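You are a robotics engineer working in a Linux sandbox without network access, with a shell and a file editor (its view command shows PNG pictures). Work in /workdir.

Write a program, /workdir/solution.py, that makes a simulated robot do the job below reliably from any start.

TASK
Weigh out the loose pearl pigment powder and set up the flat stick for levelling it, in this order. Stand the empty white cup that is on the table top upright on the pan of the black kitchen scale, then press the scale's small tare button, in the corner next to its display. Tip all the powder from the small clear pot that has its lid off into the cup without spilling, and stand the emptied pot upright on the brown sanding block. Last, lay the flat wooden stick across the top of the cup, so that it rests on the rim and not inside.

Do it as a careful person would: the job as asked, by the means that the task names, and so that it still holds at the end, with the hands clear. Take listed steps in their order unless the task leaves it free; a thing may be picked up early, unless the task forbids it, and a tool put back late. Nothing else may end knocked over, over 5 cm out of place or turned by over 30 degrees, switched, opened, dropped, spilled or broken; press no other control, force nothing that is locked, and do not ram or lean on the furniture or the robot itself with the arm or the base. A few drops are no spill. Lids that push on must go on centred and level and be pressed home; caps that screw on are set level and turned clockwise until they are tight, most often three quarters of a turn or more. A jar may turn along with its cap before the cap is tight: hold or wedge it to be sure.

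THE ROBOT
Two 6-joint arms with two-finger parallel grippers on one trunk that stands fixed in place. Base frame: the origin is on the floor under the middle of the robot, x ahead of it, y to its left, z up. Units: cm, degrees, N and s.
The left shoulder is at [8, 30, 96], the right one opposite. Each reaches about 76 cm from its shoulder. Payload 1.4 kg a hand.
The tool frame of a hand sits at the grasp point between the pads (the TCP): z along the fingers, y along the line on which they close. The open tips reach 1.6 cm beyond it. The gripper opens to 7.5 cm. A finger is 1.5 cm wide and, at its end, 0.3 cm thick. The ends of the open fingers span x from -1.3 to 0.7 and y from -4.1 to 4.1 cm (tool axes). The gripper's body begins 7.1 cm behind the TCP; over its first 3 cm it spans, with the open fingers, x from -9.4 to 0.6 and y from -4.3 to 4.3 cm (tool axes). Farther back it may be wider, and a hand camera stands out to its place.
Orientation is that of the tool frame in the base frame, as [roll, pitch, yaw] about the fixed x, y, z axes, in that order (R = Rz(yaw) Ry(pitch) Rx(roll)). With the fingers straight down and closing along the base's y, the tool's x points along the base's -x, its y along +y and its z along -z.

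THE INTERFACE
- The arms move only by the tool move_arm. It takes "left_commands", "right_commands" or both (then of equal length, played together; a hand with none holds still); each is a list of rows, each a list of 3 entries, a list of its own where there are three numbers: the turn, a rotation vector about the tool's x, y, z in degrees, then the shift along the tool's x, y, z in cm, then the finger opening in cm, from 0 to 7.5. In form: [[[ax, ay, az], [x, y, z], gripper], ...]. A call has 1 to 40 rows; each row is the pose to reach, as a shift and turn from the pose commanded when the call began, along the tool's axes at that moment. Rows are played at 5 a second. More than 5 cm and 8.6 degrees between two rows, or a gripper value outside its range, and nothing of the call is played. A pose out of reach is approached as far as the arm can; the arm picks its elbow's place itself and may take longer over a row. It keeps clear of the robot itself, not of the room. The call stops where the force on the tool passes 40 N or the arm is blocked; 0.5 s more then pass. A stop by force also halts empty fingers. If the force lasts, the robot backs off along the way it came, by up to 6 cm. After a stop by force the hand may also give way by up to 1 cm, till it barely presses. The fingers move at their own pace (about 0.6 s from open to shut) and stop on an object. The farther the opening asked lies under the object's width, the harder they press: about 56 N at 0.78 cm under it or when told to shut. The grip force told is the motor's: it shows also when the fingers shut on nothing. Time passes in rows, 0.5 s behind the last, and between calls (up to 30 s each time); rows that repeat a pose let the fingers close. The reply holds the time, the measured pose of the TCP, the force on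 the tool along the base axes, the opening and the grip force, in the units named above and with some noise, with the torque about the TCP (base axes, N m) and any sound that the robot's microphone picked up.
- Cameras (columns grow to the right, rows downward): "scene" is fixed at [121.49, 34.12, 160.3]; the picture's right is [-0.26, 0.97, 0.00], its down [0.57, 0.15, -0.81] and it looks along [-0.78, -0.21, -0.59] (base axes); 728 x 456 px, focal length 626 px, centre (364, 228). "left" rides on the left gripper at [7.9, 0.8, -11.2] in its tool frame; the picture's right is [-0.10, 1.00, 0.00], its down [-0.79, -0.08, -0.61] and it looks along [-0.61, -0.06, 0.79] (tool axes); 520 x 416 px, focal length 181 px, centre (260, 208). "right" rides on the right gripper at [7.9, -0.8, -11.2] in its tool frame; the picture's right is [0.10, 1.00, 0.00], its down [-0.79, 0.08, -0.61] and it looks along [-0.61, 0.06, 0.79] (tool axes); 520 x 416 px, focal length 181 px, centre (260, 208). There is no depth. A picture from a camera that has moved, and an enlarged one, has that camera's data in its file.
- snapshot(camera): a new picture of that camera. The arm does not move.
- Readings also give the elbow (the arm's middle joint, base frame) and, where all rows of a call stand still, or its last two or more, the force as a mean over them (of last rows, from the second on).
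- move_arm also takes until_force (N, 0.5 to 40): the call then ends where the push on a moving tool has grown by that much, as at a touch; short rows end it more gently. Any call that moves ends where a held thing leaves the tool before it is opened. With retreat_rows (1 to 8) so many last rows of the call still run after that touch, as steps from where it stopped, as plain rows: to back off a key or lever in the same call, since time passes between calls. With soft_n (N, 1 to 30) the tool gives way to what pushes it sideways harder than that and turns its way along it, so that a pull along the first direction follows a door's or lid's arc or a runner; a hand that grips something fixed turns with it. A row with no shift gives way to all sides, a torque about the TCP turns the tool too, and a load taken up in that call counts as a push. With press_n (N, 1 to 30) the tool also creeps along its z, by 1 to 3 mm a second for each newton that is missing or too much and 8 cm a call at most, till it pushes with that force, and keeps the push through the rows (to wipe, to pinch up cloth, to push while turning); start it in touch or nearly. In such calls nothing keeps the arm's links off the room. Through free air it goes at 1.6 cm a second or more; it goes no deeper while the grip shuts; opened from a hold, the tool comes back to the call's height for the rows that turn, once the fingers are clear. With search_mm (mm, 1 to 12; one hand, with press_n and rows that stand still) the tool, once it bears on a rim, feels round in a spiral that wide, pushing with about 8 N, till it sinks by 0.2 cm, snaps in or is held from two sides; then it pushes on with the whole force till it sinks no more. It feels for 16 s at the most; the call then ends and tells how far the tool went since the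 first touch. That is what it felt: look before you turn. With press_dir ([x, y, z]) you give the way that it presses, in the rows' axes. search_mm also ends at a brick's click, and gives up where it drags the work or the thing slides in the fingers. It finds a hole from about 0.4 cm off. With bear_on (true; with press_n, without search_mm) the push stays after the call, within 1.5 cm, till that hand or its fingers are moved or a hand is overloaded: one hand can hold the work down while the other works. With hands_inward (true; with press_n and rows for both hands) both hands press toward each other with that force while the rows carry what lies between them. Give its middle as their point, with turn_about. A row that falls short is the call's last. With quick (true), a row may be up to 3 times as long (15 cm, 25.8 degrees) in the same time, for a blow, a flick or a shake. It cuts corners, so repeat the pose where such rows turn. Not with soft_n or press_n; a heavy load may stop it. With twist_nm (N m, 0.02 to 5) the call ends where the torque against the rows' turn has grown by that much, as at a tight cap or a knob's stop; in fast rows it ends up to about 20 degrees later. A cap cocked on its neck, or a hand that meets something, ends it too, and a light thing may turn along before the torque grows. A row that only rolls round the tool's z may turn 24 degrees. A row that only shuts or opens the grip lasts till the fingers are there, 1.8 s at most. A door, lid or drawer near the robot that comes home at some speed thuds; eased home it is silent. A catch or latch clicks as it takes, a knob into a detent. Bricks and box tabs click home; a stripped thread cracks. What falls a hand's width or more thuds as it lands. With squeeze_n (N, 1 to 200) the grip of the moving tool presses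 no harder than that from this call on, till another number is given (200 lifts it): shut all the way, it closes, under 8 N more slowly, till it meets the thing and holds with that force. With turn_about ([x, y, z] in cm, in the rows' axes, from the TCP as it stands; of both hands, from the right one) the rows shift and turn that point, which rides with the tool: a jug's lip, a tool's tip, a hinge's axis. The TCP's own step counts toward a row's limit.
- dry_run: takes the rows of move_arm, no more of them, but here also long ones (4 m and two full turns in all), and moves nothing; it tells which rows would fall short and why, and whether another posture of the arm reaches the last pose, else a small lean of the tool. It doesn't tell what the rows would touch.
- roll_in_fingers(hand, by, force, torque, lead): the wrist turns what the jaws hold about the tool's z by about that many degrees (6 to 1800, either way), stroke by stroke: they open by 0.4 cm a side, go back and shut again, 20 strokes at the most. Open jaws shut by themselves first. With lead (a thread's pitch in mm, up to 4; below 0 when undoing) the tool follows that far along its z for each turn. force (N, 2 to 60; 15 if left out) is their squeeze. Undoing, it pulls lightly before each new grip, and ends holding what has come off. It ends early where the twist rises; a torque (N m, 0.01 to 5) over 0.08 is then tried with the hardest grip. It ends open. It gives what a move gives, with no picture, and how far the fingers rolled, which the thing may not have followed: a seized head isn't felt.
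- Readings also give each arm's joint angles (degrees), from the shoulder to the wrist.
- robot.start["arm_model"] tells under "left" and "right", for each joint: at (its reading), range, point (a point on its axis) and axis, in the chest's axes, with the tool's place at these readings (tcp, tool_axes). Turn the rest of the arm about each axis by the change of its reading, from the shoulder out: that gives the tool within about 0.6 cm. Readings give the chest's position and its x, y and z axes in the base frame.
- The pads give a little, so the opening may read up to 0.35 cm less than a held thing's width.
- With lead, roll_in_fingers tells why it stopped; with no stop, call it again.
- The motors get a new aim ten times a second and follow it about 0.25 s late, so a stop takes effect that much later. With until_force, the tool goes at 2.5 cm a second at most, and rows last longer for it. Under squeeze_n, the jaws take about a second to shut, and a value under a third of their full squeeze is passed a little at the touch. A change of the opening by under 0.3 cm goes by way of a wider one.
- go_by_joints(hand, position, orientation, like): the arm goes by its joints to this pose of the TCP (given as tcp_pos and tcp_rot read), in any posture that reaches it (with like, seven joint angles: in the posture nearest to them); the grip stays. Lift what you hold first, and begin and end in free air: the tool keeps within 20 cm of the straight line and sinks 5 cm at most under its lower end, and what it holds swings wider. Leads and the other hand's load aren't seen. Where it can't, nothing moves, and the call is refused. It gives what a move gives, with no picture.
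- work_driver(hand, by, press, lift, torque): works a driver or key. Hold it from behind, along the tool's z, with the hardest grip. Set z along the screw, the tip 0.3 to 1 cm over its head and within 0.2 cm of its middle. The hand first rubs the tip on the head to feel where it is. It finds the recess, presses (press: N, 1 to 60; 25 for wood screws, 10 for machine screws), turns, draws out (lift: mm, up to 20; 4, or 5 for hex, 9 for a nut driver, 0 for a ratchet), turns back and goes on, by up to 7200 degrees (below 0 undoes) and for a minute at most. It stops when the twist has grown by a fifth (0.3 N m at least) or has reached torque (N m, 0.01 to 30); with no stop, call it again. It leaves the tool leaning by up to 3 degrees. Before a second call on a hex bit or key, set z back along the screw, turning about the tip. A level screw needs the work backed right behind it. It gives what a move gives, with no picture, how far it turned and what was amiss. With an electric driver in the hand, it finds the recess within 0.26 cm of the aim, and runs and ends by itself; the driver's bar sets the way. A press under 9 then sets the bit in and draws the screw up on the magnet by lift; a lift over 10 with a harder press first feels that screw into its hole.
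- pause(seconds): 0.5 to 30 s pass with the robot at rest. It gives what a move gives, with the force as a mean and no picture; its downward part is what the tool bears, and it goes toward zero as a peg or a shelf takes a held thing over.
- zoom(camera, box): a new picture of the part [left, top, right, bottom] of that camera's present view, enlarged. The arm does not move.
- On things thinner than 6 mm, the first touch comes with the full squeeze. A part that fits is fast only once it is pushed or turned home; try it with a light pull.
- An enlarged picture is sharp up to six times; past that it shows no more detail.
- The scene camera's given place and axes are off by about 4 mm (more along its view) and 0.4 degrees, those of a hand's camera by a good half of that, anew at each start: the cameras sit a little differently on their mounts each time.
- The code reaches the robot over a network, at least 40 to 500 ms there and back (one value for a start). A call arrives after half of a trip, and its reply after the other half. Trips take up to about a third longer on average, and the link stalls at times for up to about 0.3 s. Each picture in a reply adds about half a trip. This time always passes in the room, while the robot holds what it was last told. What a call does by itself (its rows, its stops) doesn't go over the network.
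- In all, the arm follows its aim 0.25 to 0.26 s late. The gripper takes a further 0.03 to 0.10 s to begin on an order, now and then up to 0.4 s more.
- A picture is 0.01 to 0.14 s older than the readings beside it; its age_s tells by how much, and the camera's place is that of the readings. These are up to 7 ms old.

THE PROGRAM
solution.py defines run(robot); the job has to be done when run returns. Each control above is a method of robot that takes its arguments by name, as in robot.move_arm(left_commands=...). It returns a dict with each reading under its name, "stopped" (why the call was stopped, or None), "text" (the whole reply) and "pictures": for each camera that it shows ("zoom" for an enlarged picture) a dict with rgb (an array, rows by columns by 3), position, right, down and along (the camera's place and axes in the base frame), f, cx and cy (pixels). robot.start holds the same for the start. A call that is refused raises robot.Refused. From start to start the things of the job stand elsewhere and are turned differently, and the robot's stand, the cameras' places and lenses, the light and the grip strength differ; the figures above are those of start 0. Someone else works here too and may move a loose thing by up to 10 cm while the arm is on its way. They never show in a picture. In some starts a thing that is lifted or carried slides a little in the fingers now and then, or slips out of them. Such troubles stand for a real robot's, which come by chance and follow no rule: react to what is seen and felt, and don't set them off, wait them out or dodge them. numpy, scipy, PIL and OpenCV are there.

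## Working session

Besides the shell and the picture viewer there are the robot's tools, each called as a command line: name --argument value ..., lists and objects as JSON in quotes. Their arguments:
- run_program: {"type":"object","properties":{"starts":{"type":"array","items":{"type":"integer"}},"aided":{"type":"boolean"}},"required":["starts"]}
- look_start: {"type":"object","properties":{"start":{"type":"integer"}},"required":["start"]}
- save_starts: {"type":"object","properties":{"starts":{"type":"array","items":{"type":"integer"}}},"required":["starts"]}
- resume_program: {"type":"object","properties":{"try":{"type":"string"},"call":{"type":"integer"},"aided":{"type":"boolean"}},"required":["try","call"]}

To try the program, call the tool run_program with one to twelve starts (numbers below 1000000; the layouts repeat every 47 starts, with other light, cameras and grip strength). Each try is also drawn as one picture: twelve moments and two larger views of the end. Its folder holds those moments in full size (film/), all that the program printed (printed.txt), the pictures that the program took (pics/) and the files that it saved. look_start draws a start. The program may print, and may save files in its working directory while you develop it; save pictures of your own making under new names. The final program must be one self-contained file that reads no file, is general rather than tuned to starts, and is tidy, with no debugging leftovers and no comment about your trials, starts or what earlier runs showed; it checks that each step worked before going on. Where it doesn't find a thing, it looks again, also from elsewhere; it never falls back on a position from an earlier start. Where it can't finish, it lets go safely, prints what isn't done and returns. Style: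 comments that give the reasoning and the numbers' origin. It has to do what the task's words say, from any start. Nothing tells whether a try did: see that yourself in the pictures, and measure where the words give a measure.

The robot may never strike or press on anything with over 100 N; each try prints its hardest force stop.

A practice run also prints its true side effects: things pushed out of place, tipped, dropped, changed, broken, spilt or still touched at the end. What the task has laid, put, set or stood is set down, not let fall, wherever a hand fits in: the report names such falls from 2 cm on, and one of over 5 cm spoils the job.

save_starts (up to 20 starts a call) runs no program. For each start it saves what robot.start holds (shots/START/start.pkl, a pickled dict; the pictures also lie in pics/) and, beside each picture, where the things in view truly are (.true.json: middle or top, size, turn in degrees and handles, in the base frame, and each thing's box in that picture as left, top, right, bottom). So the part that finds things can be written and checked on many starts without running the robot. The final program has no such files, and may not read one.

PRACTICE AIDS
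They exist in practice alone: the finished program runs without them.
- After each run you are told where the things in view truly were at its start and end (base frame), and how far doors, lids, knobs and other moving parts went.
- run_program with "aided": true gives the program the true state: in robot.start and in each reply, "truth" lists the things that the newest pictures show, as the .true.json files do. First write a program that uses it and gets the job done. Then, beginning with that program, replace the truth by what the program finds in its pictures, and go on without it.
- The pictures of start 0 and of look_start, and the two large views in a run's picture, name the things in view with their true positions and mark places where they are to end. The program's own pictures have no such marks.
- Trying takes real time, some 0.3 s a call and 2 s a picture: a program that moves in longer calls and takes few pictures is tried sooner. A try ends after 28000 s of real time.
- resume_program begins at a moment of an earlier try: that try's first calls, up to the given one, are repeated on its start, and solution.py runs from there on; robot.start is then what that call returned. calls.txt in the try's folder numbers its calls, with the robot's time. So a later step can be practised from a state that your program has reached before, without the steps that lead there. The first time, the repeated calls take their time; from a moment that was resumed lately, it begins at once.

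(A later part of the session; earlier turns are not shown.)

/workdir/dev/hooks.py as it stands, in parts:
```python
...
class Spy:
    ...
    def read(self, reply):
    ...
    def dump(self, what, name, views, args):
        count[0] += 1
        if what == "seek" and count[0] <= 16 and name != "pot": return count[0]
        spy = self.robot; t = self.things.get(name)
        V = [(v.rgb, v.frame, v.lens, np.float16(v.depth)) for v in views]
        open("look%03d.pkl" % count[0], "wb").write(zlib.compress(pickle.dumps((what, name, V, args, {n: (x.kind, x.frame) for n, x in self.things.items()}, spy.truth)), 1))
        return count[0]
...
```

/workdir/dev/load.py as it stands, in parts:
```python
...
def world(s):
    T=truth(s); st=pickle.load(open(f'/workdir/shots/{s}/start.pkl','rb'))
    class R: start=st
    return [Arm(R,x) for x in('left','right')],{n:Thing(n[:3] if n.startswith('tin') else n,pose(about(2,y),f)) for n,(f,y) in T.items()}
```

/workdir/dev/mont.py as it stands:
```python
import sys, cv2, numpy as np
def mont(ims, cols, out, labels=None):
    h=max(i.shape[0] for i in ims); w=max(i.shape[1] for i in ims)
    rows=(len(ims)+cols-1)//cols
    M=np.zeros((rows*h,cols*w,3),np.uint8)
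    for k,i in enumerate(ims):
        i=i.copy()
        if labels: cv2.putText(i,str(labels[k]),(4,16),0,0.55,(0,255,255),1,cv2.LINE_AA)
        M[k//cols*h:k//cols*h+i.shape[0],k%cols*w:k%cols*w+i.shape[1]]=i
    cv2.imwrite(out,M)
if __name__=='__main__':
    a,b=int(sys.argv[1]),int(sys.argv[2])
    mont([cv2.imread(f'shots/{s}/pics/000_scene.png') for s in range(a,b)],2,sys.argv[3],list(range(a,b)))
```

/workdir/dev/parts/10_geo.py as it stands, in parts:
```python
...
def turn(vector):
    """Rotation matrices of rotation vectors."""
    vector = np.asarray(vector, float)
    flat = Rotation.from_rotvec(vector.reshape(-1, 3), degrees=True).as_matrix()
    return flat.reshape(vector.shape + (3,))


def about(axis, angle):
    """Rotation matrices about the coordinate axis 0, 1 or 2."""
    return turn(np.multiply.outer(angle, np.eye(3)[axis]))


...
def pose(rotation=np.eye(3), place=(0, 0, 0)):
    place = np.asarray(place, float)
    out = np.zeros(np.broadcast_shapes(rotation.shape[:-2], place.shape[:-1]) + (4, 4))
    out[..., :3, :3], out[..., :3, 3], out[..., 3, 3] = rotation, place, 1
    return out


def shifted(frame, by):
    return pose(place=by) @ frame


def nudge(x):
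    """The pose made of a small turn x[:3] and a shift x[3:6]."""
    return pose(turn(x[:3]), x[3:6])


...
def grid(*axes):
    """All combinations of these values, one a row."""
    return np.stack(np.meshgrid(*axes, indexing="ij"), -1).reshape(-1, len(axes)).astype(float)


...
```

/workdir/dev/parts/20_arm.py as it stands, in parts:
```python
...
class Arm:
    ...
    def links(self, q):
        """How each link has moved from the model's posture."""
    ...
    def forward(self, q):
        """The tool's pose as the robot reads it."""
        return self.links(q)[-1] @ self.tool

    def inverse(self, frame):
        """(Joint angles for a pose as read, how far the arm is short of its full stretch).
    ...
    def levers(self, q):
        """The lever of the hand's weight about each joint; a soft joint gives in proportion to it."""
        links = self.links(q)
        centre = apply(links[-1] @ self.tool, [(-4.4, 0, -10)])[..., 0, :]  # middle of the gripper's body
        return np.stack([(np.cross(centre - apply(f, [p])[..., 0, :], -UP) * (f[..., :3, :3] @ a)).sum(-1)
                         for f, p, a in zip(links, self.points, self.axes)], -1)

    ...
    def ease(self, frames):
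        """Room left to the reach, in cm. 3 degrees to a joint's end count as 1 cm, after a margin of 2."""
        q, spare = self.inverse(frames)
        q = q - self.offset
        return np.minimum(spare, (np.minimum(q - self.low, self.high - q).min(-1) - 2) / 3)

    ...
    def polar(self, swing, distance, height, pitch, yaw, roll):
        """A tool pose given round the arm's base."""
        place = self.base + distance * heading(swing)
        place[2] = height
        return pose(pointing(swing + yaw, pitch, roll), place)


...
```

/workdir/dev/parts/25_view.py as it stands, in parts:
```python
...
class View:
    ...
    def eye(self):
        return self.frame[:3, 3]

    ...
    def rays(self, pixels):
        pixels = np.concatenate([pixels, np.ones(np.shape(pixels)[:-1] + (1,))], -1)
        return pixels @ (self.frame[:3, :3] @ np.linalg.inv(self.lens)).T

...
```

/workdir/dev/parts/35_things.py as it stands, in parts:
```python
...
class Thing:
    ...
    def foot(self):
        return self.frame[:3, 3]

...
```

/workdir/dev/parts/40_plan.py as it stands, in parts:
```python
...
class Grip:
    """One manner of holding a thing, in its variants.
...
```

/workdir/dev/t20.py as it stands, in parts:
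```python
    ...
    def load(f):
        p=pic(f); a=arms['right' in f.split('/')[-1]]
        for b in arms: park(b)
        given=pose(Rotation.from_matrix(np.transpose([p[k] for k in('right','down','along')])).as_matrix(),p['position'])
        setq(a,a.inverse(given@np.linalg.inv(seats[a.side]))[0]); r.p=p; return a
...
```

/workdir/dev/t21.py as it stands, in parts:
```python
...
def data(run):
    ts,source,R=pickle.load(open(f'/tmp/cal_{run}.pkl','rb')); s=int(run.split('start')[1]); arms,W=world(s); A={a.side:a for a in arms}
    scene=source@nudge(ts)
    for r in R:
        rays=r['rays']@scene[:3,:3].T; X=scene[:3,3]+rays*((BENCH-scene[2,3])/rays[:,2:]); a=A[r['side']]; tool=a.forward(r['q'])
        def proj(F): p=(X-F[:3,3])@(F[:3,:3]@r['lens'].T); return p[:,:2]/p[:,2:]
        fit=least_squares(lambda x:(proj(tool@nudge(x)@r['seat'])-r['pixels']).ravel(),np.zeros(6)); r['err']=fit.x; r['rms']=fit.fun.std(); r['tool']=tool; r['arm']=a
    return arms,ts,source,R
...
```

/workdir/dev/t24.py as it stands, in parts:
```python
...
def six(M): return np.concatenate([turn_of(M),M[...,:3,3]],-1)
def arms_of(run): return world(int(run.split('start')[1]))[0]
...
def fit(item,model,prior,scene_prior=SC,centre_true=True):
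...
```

```bash
cd /workdir && cat > dev/t25.py <<'E'
exec(open('/workdir/dev/t24.py').read().split("if __name__")[0])
import copy
# wide model: offsets6, sag1-4, backlash4, base shift3, base tilt2, lengths3, tilts of axes (3 links x 2), TCP turn in base 3
NAMES='o0 o1 o2 o3 o4 o5 s1 s2 s3 s4 bl4 bx by bz tx ty Lu Lf Ll rx ry rz'.split()
P0=np.array([1,3,3,3,2,3,.012,.012,.03,.1,.3,.3,.3,.3,.3,.3,.3,.3,.3,1,1,1])
def mW(a,Q,p):
    lv=a.levers(Q); dq=p[:6]+np.r_[0,p[6:10],0]*lv; dq[:,4]+=p[10]*np.tanh(lv[:,4]*2)
    Lk=a.links(Q+dq); T=Lk[-1]@a.tool
    sh=sum(p[16+i]*Lk[1+i][:,:3,2] for i in range(3))
    T=pose(turn(p[19:22])@T[:,:3,:3],T[:,:3,3]+sh); m=np.array([a.out,1,a.out])
    return pose(place=a.base+p[11:14]*[1,a.out,1])@pose(turn(np.r_[p[14:16],0]*m))@shifted(T,-a.base)
def lin(item):
    run,ts,R,_=item; arms=arms_of(run); x=fit(item,mW,P0)[3]; n=len(P0); A=[];B=[]
    for k,a in enumerate(arms):
        rs=[r for r in R if r['side']==a.side]; Q=np.array([r['q'] for r in rs]); Ti=np.linalg.inv([r['tool']@nudge(r['err']) for r in rs]); J=np.array([r['J'] for r in rs]); b=np.array([r['b'] for r in rs])
        p=x[6+k*(n+6):6+k*(n+6)+n]; e=six(Ti@mW(a,Q,p)); E=np.stack([(six(Ti@mW(a,Q,p+d))-e)/d.sum() for d in np.diag(P0*.01)],-1)
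        M=np.zeros((len(Q),6,6+2*(n+6))); M[...,:6]=J[...,:6]; o=6+k*(n+6); M[...,o:o+n]=J[...,6:12]@E; M[...,o+n:o+n+6]=J[...,12:]
        A.append(M.reshape(-1,M.shape[-1])); B.append(-(b+(J[...,6:12]@(e-E@p)[...,None])[...,0]).ravel())
    return run,ts,np.concatenate(A),np.concatenate(B)
if __name__=='__main__': pickle.dump([lin(i) for i in L],open('/tmp/lin2.pkl','wb'))
E
OMP_NUM_THREADS=1 timeout 570 python3 dev/t25.py; cat > dev/t26.py <<'E'
import pickle,numpy as np,sys
from scipy.linalg import block_diag
np.set_printoptions(linewidth=220, suppress=True, precision=3)
D=pickle.load(open('/tmp/lin2.pkl','rb'))
NAMES='o0 o1 o2 o3 o4 o5 s1 s2 s3 s4 bl4 bx by bz tx ty Lu Lf Ll rx ry rz mrx mry mrz mx my mz'.split()
P0=np.r_[1,3,3,3,2,3,.012,.012,.03,.1,.3,.3,.3,.3,.3,.3,.3,.3,.3,1,1,1,.25,.25,.25,.2,.2,.3]
SC=np.array([.1,.1,.1,.15,.15,.25])*float(sys.argv[1]); n=len(P0)
def em(off=(),it=300,nomean=()):
    mu=np.zeros(n); p=P0.copy(); idx=[NAMES.index(k) for k in off]; p[idx]=1e-5; C=np.diag(p**2); mask=np.eye(n); mask[:6,:6]=1; s2=1
    for _ in range(it):
        X=[];V=0;ev=0;rr=0;m=0
        for run,ts,A,b in D:
            C0=block_diag(np.diag(SC**2),C,C); m0=np.r_[np.zeros(6),mu,mu]; S=A@C0@A.T+s2*np.eye(len(b)); Si=np.linalg.inv(S); r=b-A@m0; K=C0@A.T@Si
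            x=m0+K@r; P=C0-K@A@C0; ev+=r@Si@r+np.linalg.slogdet(S)[1]; rr+=((b-A@x)**2).sum()+np.trace(A@P@A.T); m+=len(b)
            for k in(0,1): s=slice(6+k*n,6+(k+1)*n); X.append(x[s]); V=V+P[s,s]
        X=np.array(X); mu=X.mean(0); mu[[NAMES.index(k) for k in nomean]]=0; C=((X-mu).T@(X-mu)+V)/len(X)*mask; s2=rr/m
    return ev/len(D),mu,C,s2,X
if __name__=='__main__':
  M='mrx mry mrz mx my mz bx by bz tx ty Lu Lf Ll rx ry rz'.split()
  for off in [(),'rx ry rz'.split(),'rx ry rz Lu Lf Ll'.split(),'rx ry rz Lu Lf Ll bx by bz tx ty'.split(),'bx by bz tx ty Lu Lf Ll'.split()]:
    ev,mu,C,s2,X=em(off,120,M); print('off',off,'ev %.1f s2 %.2f'%(ev,s2)); print('  '+' '.join('%s %.3f±%.3f'%(k,a,b) for k,a,b in zip(NAMES,mu,np.sqrt(np.diag(C))) if k not in off))
    w,v=np.linalg.eigh(C[:6,:6]); print(np.c_[np.sqrt(w),v.T][::-1])
E
OMP_NUM_THREADS=1 timeout 500 python3 dev/t26.py 1
```

```text
off () ev 158.8 s2 0.64
  o0 -0.048±0.373 o1 -0.578±0.140 o2 -0.108±0.630 o3 0.426±1.905 o4 -0.127±1.307 o5 -0.028±2.383 s1 0.007±0.000 s2 0.011±0.001 s3 0.038±0.002 s4 -0.008±0.003 bl4 0.239±0.007 bx 0.000±0.932 by 0.000±0.250 bz 0.000±0.030 tx 0.000±0.501 ty 0.000±0.035 Lu 0.000±0.038 Lf 0.000±0.144 Ll 0.000±0.027 rx 0.000±0.090 ry 0.000±0.038 rz 0.000±0.039 mrx 0.000±0.146 mry 0.000±0.154 mrz 0.000±0.090 mx 0.000±0.098 my 0.000±0.144 mz 0.000±0.299
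[[ 2.463 -0.072  0.03  -0.091 -0.178 -0.244 -0.946]
 [ 1.958  0.01  -0.051  0.251  0.945 -0.006 -0.203]
 [ 1.239 -0.244 -0.01   0.054  0.035 -0.935  0.248]
 [ 0.354 -0.319 -0.086  0.902 -0.25   0.115 -0.047]
 [ 0.073 -0.665  0.702 -0.162  0.095  0.168  0.027]
 [ 0.029 -0.625 -0.704 -0.295  0.049  0.156  0.003]]
off ['rx', 'ry', 'rz'] ev 158.8 s2 0.64
  o0 -0.048±0.372 o1 -0.655±0.141 o2 -0.059±0.630 o3 0.439±1.899 o4 -0.128±1.306 o5 -0.029±2.383 s1 0.008±0.000 s2 0.011±0.001 s3 0.036±0.002 s4 -0.009±0.003 bl4 0.240±0.007 bx 0.000±0.933 by 0.000±0.251 bz 0.000±0.033 tx 0.000±0.516 ty 0.000±0.037 Lu 0.000±0.044 Lf 0.000±0.140 Ll 0.000±0.031 mrx 0.000±0.147 mry 0.000±0.153 mrz 0.000±0.094 mx 0.000±0.099 my 0.000±0.144 mz 0.000±0.299
[[ 2.463 -0.072  0.03  -0.09  -0.176 -0.245 -0.946]
 [ 1.955  0.01  -0.052  0.253  0.945 -0.007 -0.201]
 [ 1.239 -0.244 -0.012  0.057  0.033 -0.935  0.248]
 [ 0.344 -0.316 -0.056  0.904 -0.251  0.117 -0.047]
 [ 0.078 -0.652  0.712 -0.175  0.1    0.162  0.028]
 [ 0.03  -0.641 -0.697 -0.275  0.044  0.162  0.003]]
off ['rx', 'ry', 'rz', 'Lu', 'Lf', 'Ll'] ev 158.8 s2 0.65
  o0 -0.051±0.370 o1 -0.626±0.140 o2 -0.006±0.637 o3 0.375±1.922 o4 -0.130±1.305 o5 -0.031±2.384 s1 0.007±0.000 s2 0.011±0.001 s3 0.038±0.002 s4 -0.009±0.003 bl4 0.240±0.007 bx 0.000±0.935 by 0.000±0.270 bz 0.000±0.041 tx 0.000±0.516 ty 0.000±0.039 mrx 0.000±0.147 mry 0.000±0.153 mrz 0.000±0.092 mx 0.000±0.099 my 0.000±0.145 mz 0.000±0.299
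[[ 2.464 -0.072  0.031 -0.091 -0.176 -0.244 -0.946]
 [ 1.968  0.012 -0.047  0.234  0.95  -0.005 -0.201]
 [ 1.238 -0.243 -0.019  0.075  0.031 -0.935  0.245]
 [ 0.397 -0.259 -0.09   0.922 -0.24   0.12  -0.059]
 [ 0.078 -0.722  0.649 -0.139  0.083  0.174  0.03 ]
 [ 0.032  0.589  0.753  0.25  -0.032 -0.149  0.   ]]
off ['rx', 'ry', 'rz', 'Lu', 'Lf', 'Ll', 'bx', 'by', 'bz', 'tx', 'ty'] ev 202.8 s2 1.49
  o0 0.063±0.458 o1 -0.260±2.157 o2 -0.152±2.538 o3 0.488±2.730 o4 0.210±1.306 o5 -0.158±2.332 s1 0.007±0.008 s2 0.006±0.004 s3 0.040±0.004 s4 -0.005±0.004 bl4 0.227±0.011 mrx 0.000±0.130 mry 0.000±0.137 mrz 0.000±0.077 mx 0.000±0.113 my 0.000±0.170 mz 0.000±0.303
[[ 4.232 -0.024  0.509 -0.585  0.625  0.089 -0.019]
 [ 2.386  0.044 -0.007  0.019  0.022  0.238  0.97 ]
 [ 1.328 -0.294 -0.039  0.269  0.394 -0.804  0.196]
 [ 0.705 -0.103  0.142 -0.608 -0.62  -0.442  0.14 ]
 [ 0.195  0.901 -0.252 -0.145  0.146 -0.287  0.027]
 [ 0.073  0.3    0.81   0.441 -0.219 -0.104  0.014]]
off ['bx', 'by', 'bz', 'tx', 'ty', 'Lu', 'Lf', 'Ll'] ev 192.9 s2 1.15
  o0 -0.007±0.484 o1 0.034±1.304 o2 -0.402±1.440 o3 0.679±1.834 o4 -0.023±1.311 o5 -0.021±2.366 s1 0.004±0.001 s2 0.003±0.002 s3 0.051±0.010 s4 -0.008±0.004 bl4 0.235±0.014 rx 0.000±0.403 ry 0.000±0.599 rz 0.000±0.305 mrx 0.000±0.134 mry 0.000±0.150 mrz 0.000±0.054 mx 0.000±0.099 my 0.000±0.169 mz 0.000±0.299
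[[ 2.583 -0.045  0.487 -0.504  0.662  0.198  0.173]
 [ 2.41  -0.044  0.116 -0.144  0.108 -0.184 -0.958]
 [ 1.316 -0.311 -0.023  0.218  0.363 -0.831  0.18 ]
 [ 0.639  0.075 -0.232  0.652  0.594  0.38  -0.135]
 [ 0.229 -0.821  0.378  0.258 -0.21   0.266 -0.031]
 [ 0.14  -0.468 -0.743 -0.432  0.147  0.144 -0.015]]
```

```bash
cd /workdir && cat > dev/t27.py <<'E'
exec(open('/workdir/dev/t26.py').read().split("if __name__")[0].replace("mask[:6,:6]=1","I=[0,1,2,3,4,5,11,12,13,14,15]; mask[np.ix_(I,I)]=1"))
I=[0,1,2,3,4,5,11,12,13,14,15]
ev,mu,C,s2,X=em('rx ry rz Lu Lf Ll'.split(),300,())
print(ev,s2); print('  '+' '.join('%s %.3f±%.3f'%(k,a,b) for k,a,b in zip(NAMES,mu,np.sqrt(np.diag(C)))))
c=C[np.ix_(I,I)]; d=np.sqrt(np.diag(c)); print([NAMES[i] for i in I]); print(np.round(c/d/d[:,None],2))
w,v=np.linalg.eigh(c); print(np.round(np.c_[np.sqrt(w),v.T][::-1],2))
print('L-R corr',[ '%s %.2f'%(NAMES[i],np.corrcoef(X[0::2,i],X[1::2,i])[0,1]) for i in I]); print('L mean',X[0::2].mean(0)); print('R mean',X[1::2].mean(0))
print(np.round(X[:24][:,I],2))
E
OMP_NUM_THREADS=1 timeout 500 python3 dev/t27.py 1
```

```text
144.79368612906623 0.6273570588067631
  o0 -0.042±0.377 o1 -0.952±0.382 o2 -0.362±0.426 o3 0.580±2.192 o4 -0.153±1.315 o5 0.003±2.427 s1 0.006±0.000 s2 0.010±0.001 s3 0.043±0.001 s4 -0.013±0.002 bl4 0.258±0.004 bx 0.045±0.989 by 0.125±0.221 bz -0.055±0.145 tx 0.658±0.249 ty 0.389±0.376 Lu -0.000±0.000 Lf -0.000±0.000 Ll -0.000±0.000 rx -0.000±0.000 ry -0.000±0.000 rz -0.000±0.000 mrx 0.093±0.126 mry -0.361±0.140 mrz 0.410±0.119 mx 0.129±0.099 my -0.022±0.142 mz 0.010±0.300
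['o0', 'o1', 'o2', 'o3', 'o4', 'o5', 'bx', 'by', 'bz', 'tx', 'ty']
[[ 1.   -0.25 -0.03  0.16  0.91  0.34  0.15 -0.28 -0.06  0.08  0.14]
 [-0.25  1.   -0.03 -0.23  0.07  0.12 -0.23 -0.27 -0.29 -0.31 -0.92]
 [-0.03 -0.03  1.    0.49 -0.02  0.35  0.62  0.44 -0.43 -0.02 -0.3 ]
 [ 0.16 -0.23  0.49  1.    0.09  0.07  0.98  0.09 -0.79  0.35 -0.04]
 [ 0.91  0.07 -0.02  0.09  1.    0.36  0.09 -0.52 -0.21 -0.23 -0.13]
 [ 0.34  0.12  0.35  0.07  0.36  1.    0.11  0.47 -0.16 -0.18 -0.24]
 [ 0.15 -0.23  0.62  0.98  0.09  0.11  1.    0.13 -0.76  0.33 -0.09]
 [-0.28 -0.27  0.44  0.09 -0.52  0.47  0.13  1.    0.12  0.31  0.14]
 [-0.06 -0.29 -0.43 -0.79 -0.21 -0.16 -0.76  0.12  1.    0.09  0.45]
 [ 0.08 -0.31 -0.02  0.35 -0.23 -0.18  0.33  0.31  0.09  1.    0.15]
 [ 0.14 -0.92 -0.3  -0.04 -0.13 -0.24 -0.09  0.14  0.45  0.15  1.  ]]
[[ 2.58 -0.06  0.   -0.09 -0.51 -0.22 -0.78 -0.24 -0.03  0.03 -0.    0.03]
 [ 2.33  0.02  0.05 -0.04 -0.75  0.11  0.56 -0.33  0.01  0.03 -0.04 -0.02]
 [ 1.25 -0.24 -0.01  0.09  0.02 -0.92  0.24  0.03  0.14  0.01  0.03  0.  ]
 [ 0.54  0.22 -0.66 -0.18  0.02 -0.04  0.05 -0.06  0.12  0.12  0.13  0.66]
 [ 0.36 -0.05  0.24 -0.86  0.23 -0.07  0.07 -0.32 -0.12 -0.05  0.13 -0.03]
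 [ 0.24 -0.35 -0.04 -0.04  0.08  0.02  0.02 -0.08 -0.23 -0.15 -0.84  0.28]
 [ 0.08 -0.32 -0.24 -0.21 -0.19  0.01  0.05  0.5  -0.56  0.4   0.12 -0.14]
 [ 0.06  0.38 -0.04 -0.38 -0.23 -0.09 -0.02  0.58  0.36 -0.2  -0.34 -0.18]
 [ 0.03 -0.33 -0.39 -0.02 -0.07  0.08  0.01  0.02 -0.06 -0.79  0.25 -0.17]
 [ 0.02 -0.49  0.41 -0.07 -0.13  0.18 -0.01  0.33  0.36 -0.03  0.22  0.5 ]
 [ 0.01  0.42  0.35  0.11 -0.09 -0.17  0.03  0.18 -0.57 -0.36  0.12  0.39]]
L-R corr ['o0 -0.04', 'o1 -0.03', 'o2 0.08', 'o3 -0.18', 'o4 0.02', 'o5 0.11', 'bx -0.16', 'by 0.10', 'bz -0.14', 'tx -0.22', 'ty -0.01']
L mean [-0.083 -0.748 -0.206  0.653  0.041  0.41   0.006  0.01   0.043 -0.013  0.258  0.122  0.097 -0.117  0.538  0.179 -0.    -0.    -0.    -0.    -0.    -0.     0.095 -0.363  0.414  0.115 -0.029  0.085]
R mean [-0.    -1.156 -0.518  0.507 -0.347 -0.405  0.006  0.01   0.043 -0.013  0.258 -0.031  0.153  0.008  0.777  0.599 -0.    -0.    -0.    -0.    -0.    -0.     0.092 -0.359  0.406  0.143 -0.015 -0.064]
[[ 0.11 -0.47  0.19  2.34  1.39  4.78  1.01  0.08 -0.25  0.35 -0.25]
 [-0.73 -0.84 -0.65 -1.55 -3.1  -0.89 -0.96  0.46  0.14  0.99  0.38]
 [ 0.8  -0.7  -0.17  0.43  3.27  1.82  0.14 -0.19 -0.12  0.47  0.03]
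 [ 0.06 -1.36 -0.55 -0.57 -0.26  1.47 -0.52  0.28  0.08  0.61  0.86]
 [-0.3  -0.98 -0.1   0.35 -1.    1.78  0.01  0.35 -0.06  0.48  0.42]
 [-0.49 -1.26 -0.49  0.55 -2.43 -3.83  0.09  0.23  0.09  1.06  0.64]
 [ 0.3  -0.74 -0.38 -0.31  2.03 -0.76 -0.23 -0.34 -0.09  0.22  0.21]
 [-0.38 -0.94 -1.04 -5.08 -1.47 -3.59 -2.55  0.07  0.26  0.53  0.72]
 [ 0.1  -1.01 -0.13  1.93 -0.05  3.13  0.65  0.39 -0.11  0.81  0.34]
 [-0.52 -1.09 -0.98 -1.67 -2.19 -2.24 -1.16  0.21  0.13  0.77  0.75]
 [ 0.11 -1.46 -0.3  -2.1  -0.02 -0.39 -0.93  0.19  0.17  0.45  0.91]
 [ 0.16 -1.03 -1.07  2.13  0.58 -0.47  0.45 -0.16 -0.04  0.93  0.5 ]
 [ 0.1  -0.59 -0.89 -3.12  1.19  1.64 -1.78 -0.09  0.    0.09  0.35]
 [ 0.41 -0.94 -0.73 -0.24  0.92 -0.32 -0.27  0.    0.11  1.1   0.27]
 [-0.75 -0.6  -0.37 -0.64 -2.19 -3.28 -0.41  0.08 -0.03  0.61  0.11]
 [ 0.11 -1.2  -0.04  3.27  0.06 -0.35  1.24  0.17 -0.18  0.78  0.51]
 [ 0.1  -0.43 -0.02  1.71  0.78 -1.5   0.73 -0.09 -0.19  0.8  -0.3 ]
 [-0.29 -0.66 -0.84 -4.2  -0.88  0.39 -2.19  0.21  0.15  0.45  0.39]
 [-0.6  -0.65 -0.46 -0.57 -1.46 -3.05 -0.51 -0.01 -0.08  0.42  0.26]
 [-0.05 -1.22  0.27  2.25 -1.01  3.91  0.98  0.65 -0.05  0.95  0.4 ]
 [ 0.14 -0.75 -0.07  2.48  1.13  0.69  0.96 -0.07 -0.23  0.49  0.09]
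 [ 0.16 -1.29 -0.43  2.96  0.18  1.05  0.95  0.17 -0.12  0.81  0.67]
 [-0.41 -1.08 -0.34  1.55 -1.06 -3.14  0.51 -0.05 -0.1   0.5   0.54]
 [ 0.1  -0.87 -1.24 -2.5   0.02 -4.65 -1.51 -0.19  0.17  0.95  0.51]]
```

```bash
cd /workdir && cat > dev/t28.py <<'E'
import sys; sys.argv=['x','1']
exec(open('/workdir/dev/t25.py').read().split("def lin")[0])
exec(open('/workdir/dev/t26.py').read().split("if __name__")[0].replace("mask[:6,:6]=1","I=[0,1,2,3,4,5,11,12,13,14,15]; mask[np.ix_(I,I)]=1"))
ev,mu,C,s2,X=em('rx ry rz Lu Lf Ll'.split(),200,'mrx mry mrz mx my mz o3 o4 o5 o0 bx'.split())
print(ev,s2); print('  '+' '.join('%s %.3f±%.3f'%(k,a,b) for k,a,b in zip(NAMES,mu,np.sqrt(np.diag(C)))))
pickle.dump((mu,C,s2),open('/tmp/em.pkl','wb'))
E
OMP_NUM_THREADS=1 timeout 500 python3 dev/t28.py; cat > dev/t29.py <<'E'
import sys; sys.argv=['x','1']
exec(open('/workdir/dev/t25.py').read().split("def lin")[0])
exec(open('/workdir/dev/t26.py').read().split("def em")[0])
np.set_printoptions(precision=2)
mu,C,s2=pickle.load(open('/tmp/em.pkl','rb')); SCENE=np.array([.4,.4,.4,.4,.4,.8])
def solve(A,b,m0,C0,s2): return m0+C0@A.T@np.linalg.solve(A@C0@A.T+s2*np.eye(len(b)),b-A@m0)
def vec(**k):
    v=np.zeros(n)
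    for a,b in k.items(): v[NAMES.index(a)]=b
    return v
MT=dict(mrx=.25,mry=.25,mrz=.25,mx=.2,my=.2,mz=.3); MT2=dict(mrx=.2,mry=.2,mrz=.2,mx=.15,my=.15,mz=.3)
arm0=world(0)[0][0]
def pseudo(m,Cp,sd,refs):
    Q=arm0.inverse(np.array([arm0.polar(*r,0,0) for r in refs]))[0]; f=lambda p:(mW(arm0,Q,p[:22])-arm0.forward(Q))[:,:3,3].ravel()
    H=np.transpose([(f(d*1e-3)-f(d*0))/1e-3 for d in np.eye(n)]); K=Cp@H.T@np.linalg.inv(H@Cp@H.T+sd**2*np.eye(len(H)))
    return m-K@(H@m),Cp-K@H@Cp
M1=vec(s1=.007,s2=.01,s3=.04,bl4=.24)
PR={'old':(np.zeros(n),np.diag(vec(o0=.6,o1=.6,o2=.8,o3=3,o4=3,o5=3,s1=.012,s2=.012,s3=.03,s4=.03,**MT)**2),1),
 'old+base':(np.zeros(n),np.diag(vec(o0=.6,o1=.6,o2=.8,o3=3,o4=3,o5=3,s1=.012,s2=.012,s3=.03,s4=.1,bx=1,by=.3,bz=.2,tx=.5,**MT)**2),1),
 'indep':(M1+vec(o1=-.6,tx=.4),np.diag(vec(o0=.4,o1=.3,o2=.5,o3=2.3,o4=1.4,o5=2.4,bx=1,by=.3,bz=.15,tx=.3,**MT2)**2),.7),
 'indep0':(M1,np.diag(vec(o0=.4,o1=.6,o2=.5,o3=2.3,o4=1.4,o5=2.4,bx=1,by=.3,bz=.15,tx=.5,**MT2)**2),.7),
 'em':(mu,C,s2)}
W=np.diag(vec(o0=.5,o1=.3,o2=.45,o3=2.3,o4=1.4,o5=2.4,bx=1,by=.5,bz=.5,tx=.7,ty=.7,**MT2)**2)
for sd in(.2,.4):
  PR['ps1 %.1f'%sd]=pseudo(M1,W,sd,[(-25,42,95,0)])+(.7,)
  PR['ps3 %.1f'%sd]=pseudo(M1,W,sd,[(-45,42,95,0),(0,42,95,0),(-20,28,95,0)])+(.7,)
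POSES=[(-15,70,99,78,0,0),(-15,62,99,55,0,0),(-30,55,104,90,0,0),(-30,52,93,10,0,0)]
for name,(m,c,s) in PR.items():
    E=[];ev=0
    for (run,ts,A,b),item in zip(D,L):
        source=pickle.load(open(f'/tmp/cal_{run}.pkl','rb'))[1]
        best=solve(A,b,np.r_[np.zeros(6),mu,mu],block_diag(np.diag(SC**2),C,C),s2)
        m0,C0=np.r_[-ts,m,m],block_diag(np.diag(SCENE**2),c,c); x=solve(A,b,m0,C0,s)
        S=A@block_diag(np.diag(SC**2),c,c)@A.T+s*np.eye(len(b)); r=b-A@np.r_[np.zeros(6),m,m]; ev+=r@np.linalg.solve(S,r)+np.linalg.slogdet(S)[1]
        for k,a in enumerate(arms_of(run)):
            Q=a.inverse(np.array([a.polar(p[0]*a.out,*p[1:]) for p in POSES]))[0]; sl=slice(6+k*n,6+k*n+22)
            T,Te=mW(a,Q,best[sl])[:,:3,3],mW(a,Q,x[sl])[:,:3,3]
            St,Se=source@nudge(ts+best[:6]),source@nudge(ts+x[:6]); rays=(T-St[:3,3])@St[:3,:3]@Se[:3,:3].T; seen=Se[:3,3]+rays*((T[:,2]-Se[2,3])/rays[:,2])[:,None]
            d=Te-seen; E.append(np.c_[np.hypot(d[:,0],d[:,1]),d[:,2],np.linalg.norm((seen-T)[:,:2],axis=1)])
    E=np.array(E); print('%-9s ev %.1f'%(name,ev/len(D)),'xy rms',np.sqrt((E[...,0]**2).mean(0)),'z rms',np.sqrt((E[...,1]**2).mean(0)),'z max',abs(E[...,1]).max(0),'gauge %.2f'%np.sqrt((E[...,2]**2).mean()))
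E
OMP_NUM_THREADS=1 timeout 500 python3 dev/t29.py
```

```text
148.4121875096317 0.6391552680526135
  o0 0.000±0.387 o1 -0.849±0.440 o2 -0.690±0.369 o3 0.000±2.296 o4 0.000±1.319 o5 0.000±2.400 s1 0.004±0.000 s2 0.006±0.001 s3 0.057±0.002 s4 -0.012±0.002 bl4 0.251±0.006 bx 0.000±1.013 by 0.110±0.226 bz -0.219±0.153 tx 0.729±0.271 ty 0.511±0.424 Lu 0.000±0.000 Lf -0.000±0.000 Ll -0.000±0.000 rx -0.000±0.000 ry -0.000±0.000 rz -0.000±0.000 mrx 0.000±0.159 mry 0.000±0.143 mrz 0.000±0.124 mx 0.000±0.099 my 0.000±0.143 mz 0.000±0.297
old       ev 255.8 xy rms [0.3  0.23 0.25 0.32] z rms [0.2  0.19 0.26 0.25] z max [0.56 0.47 0.6  0.75] gauge 0.94
old+base  ev 194.3 xy rms [0.2  0.13 0.22 0.15] z rms [0.1  0.1  0.16 0.09] z max [0.34 0.3  0.29 0.25] gauge 0.37
indep     ev 163.9 xy rms [0.22 0.17 0.28 0.07] z rms [0.09 0.08 0.11 0.14] z max [0.21 0.21 0.24 0.32] gauge 0.39
indep0    ev 169.7 xy rms [0.23 0.17 0.28 0.09] z rms [0.1  0.09 0.11 0.13] z max [0.32 0.28 0.24 0.32] gauge 0.39
em        ev 148.4 xy rms [0.06 0.05 0.05 0.02] z rms [0.03 0.03 0.03 0.04] z max [0.1  0.13 0.1  0.2 ] gauge 0.08
ps1 0.2   ev 168.7 xy rms [0.22 0.16 0.29 0.09] z rms [0.09 0.08 0.09 0.09] z max [0.28 0.25 0.23 0.22] gauge 0.27
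ps3 0.2   ev 181.4 xy rms [0.21 0.15 0.27 0.12] z rms [0.12 0.11 0.08 0.11] z max [0.34 0.29 0.23 0.26] gauge 0.27
ps1 0.4   ev 167.4 xy rms [0.24 0.17 0.3  0.09] z rms [0.09 0.08 0.11 0.11] z max [0.3  0.27 0.23 0.25] gauge 0.23
ps3 0.4   ev 168.3 xy rms [0.22 0.16 0.29 0.09] z rms [0.09 0.09 0.09 0.1 ] z max [0.33 0.29 0.21 0.28] gauge 0.23
```

```bash
cd /workdir && cat > dev/t30.py <<'E'
exec(open('/workdir/dev/load.py').read())
rows=[]
for s in [k for k in range(47) if k!=39]+[60,64,81,85,75,76,77,78,79,83,87,89,90]:
    arms,W=world(s); c=W['cup']; O=[t for k,t in W.items() if k!='cup']; g=Grip('cup'); pitch=grid([-1,1],np.arange(30,81,2.5))[:,1]; out=[]
    for bx in (2.5,0,-2.5):
        frames=pose(about(2,np.arange(-180,180,10)),c.foot-(bx,0,0)); picks=frames[:,None,None]@g.ways
        e=arms[0].ease(picks.reshape(-1,4,4)).reshape(picks.shape[:3]).min(2).max(0)
        out.append([pitch[e>m].min() if (e>m).any() else 99 for m in(0.1,.8)])
    rows.append((np.linalg.norm((c.foot-arms[0].base)[:2]),s,c.foot[:2],out))
for r in sorted(rows,key=lambda r:-r[0])[:24]: print('%.1f'%r[0],*r[1:])
print(arms[0].low,arms[0].high, np.median([r[0] for r in rows]))
E
python3 dev/t30.py
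```

```text
73.4 46 [72.8 -0.3] [[np.float64(65.0), np.float64(67.5)], [np.float64(72.5), np.float64(75.0)], [np.float64(80.0), 99]]
73.3 41 [74.8  4.6] [[np.float64(65.0), np.float64(67.5)], [np.float64(72.5), np.float64(75.0)], [np.float64(80.0), 99]]
72.7 37 [76.6 12.6] [[np.float64(62.5), np.float64(65.0)], [np.float64(70.0), np.float64(72.5)], [np.float64(77.5), np.float64(80.0)]]
72.4 1 [72.7  1.8] [[np.float64(62.5), np.float64(65.0)], [np.float64(70.0), np.float64(70.0)], [np.float64(77.5), np.float64(80.0)]]
72.2 23 [77.  16.9] [[np.float64(62.5), np.float64(65.0)], [np.float64(67.5), np.float64(70.0)], [np.float64(77.5), np.float64(80.0)]]
71.6 42 [74.6  9.6] [[np.float64(60.0), np.float64(62.5)], [np.float64(67.5), np.float64(67.5)], [np.float64(75.0), np.float64(77.5)]]
71.5 89 [74.6  9.6] [[np.float64(60.0), np.float64(62.5)], [np.float64(67.5), np.float64(67.5)], [np.float64(75.0), np.float64(77.5)]]
71.5 24 [69.9 -2. ] [[np.float64(60.0), np.float64(62.5)], [np.float64(65.0), np.float64(67.5)], [np.float64(72.5), np.float64(75.0)]]
70.7 27 [73.3  8.2] [[np.float64(57.5), np.float64(60.0)], [np.float64(65.0), np.float64(67.5)], [np.float64(70.0), np.float64(72.5)]]
66.9 45 [72.9 32.3] [[np.float64(50.0), np.float64(52.5)], [np.float64(55.0), np.float64(57.5)], [np.float64(60.0), np.float64(62.5)]]
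66.4 9 [68.4  7.3] [[np.float64(47.5), np.float64(50.0)], [np.float64(55.0), np.float64(55.0)], [np.float64(60.0), np.float64(62.5)]]
66.4 33 [69.7 48.6] [[np.float64(47.5), np.float64(50.0)], [np.float64(55.0), np.float64(55.0)], [np.float64(60.0), np.float64(62.5)]]
66.3 4 [71.6 20.4] [[np.float64(47.5), np.float64(50.0)], [np.float64(52.5), np.float64(55.0)], [np.float64(60.0), np.float64(62.5)]]
66.3 21 [71.4 19.4] [[np.float64(47.5), np.float64(50.0)], [np.float64(52.5), np.float64(55.0)], [np.float64(60.0), np.float64(60.0)]]
66.2 79 [71.9 23.4] [[np.float64(47.5), np.float64(50.0)], [np.float64(52.5), np.float64(55.0)], [np.float64(60.0), np.float64(62.5)]]
66.2 32 [71.9 23.4] [[np.float64(47.5), np.float64(50.0)], [np.float64(52.5), np.float64(55.0)], [np.float64(60.0), np.float64(62.5)]]
66.2 18 [71.9 23.3] [[np.float64(47.5), np.float64(50.0)], [np.float64(52.5), np.float64(55.0)], [np.float64(60.0), np.float64(62.5)]]
65.9 60 [71.9 28.5] [[np.float64(47.5), np.float64(50.0)], [np.float64(52.5), np.float64(55.0)], [np.float64(57.5), np.float64(60.0)]]
65.9 13 [71.9 28.5] [[np.float64(47.5), np.float64(50.0)], [np.float64(52.5), np.float64(55.0)], [np.float64(57.5), np.float64(60.0)]]
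65.8 10 [70.7 18. ] [[np.float64(47.5), np.float64(50.0)], [np.float64(52.5), np.float64(55.0)], [np.float64(57.5), np.float64(60.0)]]
65.6 75 [71.1 22.4] [[np.float64(47.5), np.float64(47.5)], [np.float64(52.5), np.float64(55.0)], [np.float64(57.5), np.float64(60.0)]]
65.5 28 [71.1 22.4] [[np.float64(47.5), np.float64(47.5)], [np.float64(52.5), np.float64(55.0)], [np.float64(57.5), np.float64(60.0)]]
65.4 78 [65.2  2.2] [[np.float64(47.5), np.float64(47.5)], [np.float64(52.5), np.float64(52.5)], [np.float64(57.5), np.float64(57.5)]]
65.4 31 [65.2  2.2] [[np.float64(47.5), np.float64(47.5)], [np.float64(52.5), np.float64(52.5)], [np.float64(57.5), np.float64(57.5)]]
[-148.  -88.    2.  -88.    2. -118.] [173. 118. 175.  88. 178. 118.] 64.98480206940697
```

```bash
cd /workdir && for d in runs/01[789]_start{1,46,41,24} runs/023_start1 runs/017_start{9,33}; do [ -f $d/log.txt ] && { echo $d; grep -m1 -A22 "^plan" $d/log.txt | grep "plan\|settle\|gap\|TRUTH\|in hand" | head -12 | cut -c1-100; }; done
```

```text
runs/019_start1
plan 27.126089572920748 left of 9
    arm, self.things[name], grip, way = plan_take(self.arms, self.things[name], uses, self.others(na
runs/017_start46
plan 30.75412784229227 left of 6
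  settle 0 [ 0.08  0.05 -0.03]
  settle 0 [ 0.03  0.04 -0.03]
    TRUTH cup [73.3 -0.9 95. ] [89.8, 100.1] -133.0 6
gap 0.6
    TRUTH cup [73.3 -1.  96.7] [91.4, 101.9] -135.0 7
in hand cup [74.43  0.3  91.6 ] [ 1.91 -0.5  -0.12] [ -1.04 -10.18  -0.9 ] 0.41
    TRUTH cup [ 52.7 -12.5  97.4] [92.4, 102.4] -135.0 3
in hand cup [ 53.34 -11.14  92.73] [-0.12  0.1  -0.  ] [ 0.41  1.54 -0.  ] 0.39
    TRUTH cup [ 52.8 -12.3  97.7] [92.9, 102.5] -135.0 1
  settle 0 [-0.03  0.1  -0.13]
runs/017_start41
plan 31.708979604889024 left of 3
  settle 0 [ 0.06 -0.04  0.45]
  settle 1 [ 0.06 -0.04  0.21]
  settle 2 [ 0.05 -0.09  0.16]
  settle 0 [-0.1  -0.1   0.16]
    TRUTH cup [74.9  4.1 94.9] [89.7, 100.2] -28.0 6
gap 0.71
    TRUTH cup [74.5  4.2 95.5] [90.3, 100.7] -28.0 4
in hand cup [74.55  2.44 90.53] [ 0.95 -0.63 -0.07] [-1.29 -8.48 -0.93] 0.42
    TRUTH cup [57.8 -4.5 97.8] [92.8, 102.8] -29.0 4
in hand cup [57.13 -5.25 93.09] [-0.09 -0.03 -0.05] [-0.25  1.79 -0.  ] 0.38
runs/018_start41
plan 31.723860626401404 left of 3
  settle 0 [ 0.06 -0.07  0.43]
  settle 1 [ 0.07 -0.11  0.18]
  settle 2 [ 0.07 -0.06  0.18]
  settle 0 [-0.05 -0.1   0.07]
    TRUTH cup [74.9  4.1 95. ] [89.7, 100.2] -27.0 7
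gap 0.74
    TRUTH cup [74.6  4.1 95.5] [90.2, 100.7] -28.0 5
in hand cup [74.74  2.35 90.49] [ 1.24 -0.61 -0.05] [-1.43 -9.81 -1.  ] 0.41
    TRUTH cup [57.6 -4.1 97.7] [92.6, 102.7] -28.0 4
in hand cup [56.86 -4.77 92.71] [-0.23  0.03 -0.21] [-0.4   1.88  0.  ] 0.38
runs/017_start24
plan 24.9016931932792 left of 13
  settle 0 [0.19 0.02 0.24]
  settle 1 [-0.01 -0.11  0.09]
  settle 0 [-0.02 -0.17  0.09]
    TRUTH cup [69.7 -2.1 94.8] [89.9, 99.7] -22.0 2
gap 0.79
    TRUTH cup [69.5 -2.1 96.1] [91.3, 101.0] -22.0 1
in hand cup [69.53 -1.44 90.97] [-0.01 -0.32 -0.41] [ 0.14 -0.89  0.  ] 0.37
    TRUTH cup [52.6 -6.6 99.6] [94.7, 104.5] -23.0 2
in hand cup [52.52 -6.35 94.8 ] [ 0.24 -0.4  -0.12] [-2.57 -1.48 -0.  ] 0.38
    TRUTH cup [53.  -6.7 98.9] [94.1, 103.8] -23.0 1
runs/018_start24
plan 24.83210472424017 left of 13
  settle 0 [ 0.02 -0.06  0.17]
  settle 0 [ 0.31 -0.06  0.17]
  settle 1 [ 0.31 -0.19  0.23]
    TRUTH cup [69.6 -1.9 94.8] [89.8, 99.9] -24.0 4
  settle 2 [-0.05 -0.04 -0.03]
    TRUTH cup [69.4 -2.3 95.1] [89.2, 101.0] -22.0 12
gap 0.9
    TRUTH cup [69.1 -2.4 96.7] [90.8, 102.6] -23.0 12
in hand cup [68.79 -1.56 91.11] [-0.12 -0.5  -0.55] [-1.13 -3.29 -0.  ] 0.24
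    TRUTH cup [ 52.9  -7.  100. ] [94.4, 105.6] -24.0 9
in hand cup [52.5  -6.59 94.7 ] [ 0.31 -0.42  0.08] [-3.17 -0.86  0.  ] 0.24
runs/023_start1
plan 27.335706471209093 left of 8
  settle 0 [ 0.1  -0.03  0.18]
  settle 1 [ 0.28 -0.11  0.2 ]
  settle 2 [0.17 0.06 0.06]
  settle 0 [ 0.33 -0.    0.06]
    TRUTH cup [72.4  2.  94.9] [89.7, 100.0] -12.0 4
gap 1.07
    TRUTH cup [72.8  2.2 96.6] [91.3, 102.0] -7.0 7
in hand cup [72.78  1.87 91.4 ] [ 0.85  0.51 -0.63] [ 1.76 -2.89  0.02] 0.34
    TRUTH cup [ 52.8 -11.8  97.4] [92.4, 102.5] -7.0 3
runs/017_start9
plan 21.509629864777654 left of 26
  settle 0 [ 0.01  0.08 -0.05]
  settle 0 [ 0.02 -0.03 -0.05]
    TRUTH cup [68.2  6.9 94.8] [89.9, 99.8] -51.0 3
gap 0.82
    TRUTH cup [68.2  6.9 96.9] [92.0, 101.9] -51.0 3
in hand cup [67.58  7.15 91.99] [ 0.16 -0.39 -0.11] [-1.05 -2.81 -0.  ] 0.46
    TRUTH cup [47.3 -5.2 99.4] [94.5, 104.3] -51.0 1
in hand cup [46.3  -5.02 94.64] [ 0.05 -0.04 -0.04] [-0.31 -0.3  -0.  ] 0.39
    TRUTH cup [48.  -5.4 98.9] [94.1, 103.6] -51.0 0
  settle 0 [0.11 0.11 0.82]
runs/017_start33
plan 23.17831513734648 left of 18
  settle 0 [ 0.01 -0.04 -0.08]
  settle 0 [ 1.26 -0.17 -0.08]
    TRUTH cup [68.9 48.7 95. ] [89.6, 100.5] -79.0 8
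  settle 1 [ 0.05 -0.03 -0.71]
  settle 2 [-0.09  0.05 -0.51]
    TRUTH cup [69.3 48.6 94.9] [89.8, 100.0] -79.0 4
    TRUTH cup [69.2 48.7 95. ] [89.6, 100.3] -87.0 6
gap 0.78
    TRUTH cup [69.3 48.8 96.8] [91.4, 102.1] -87.0 6
in hand cup [71.8  48.39 92.64] [0.97 0.52 0.85] [ 2.36 -8.18  1.06] 0.39
    TRUTH cup [ 47.5  34.9 100. ] [95.1, 104.9] -86.0 2
```

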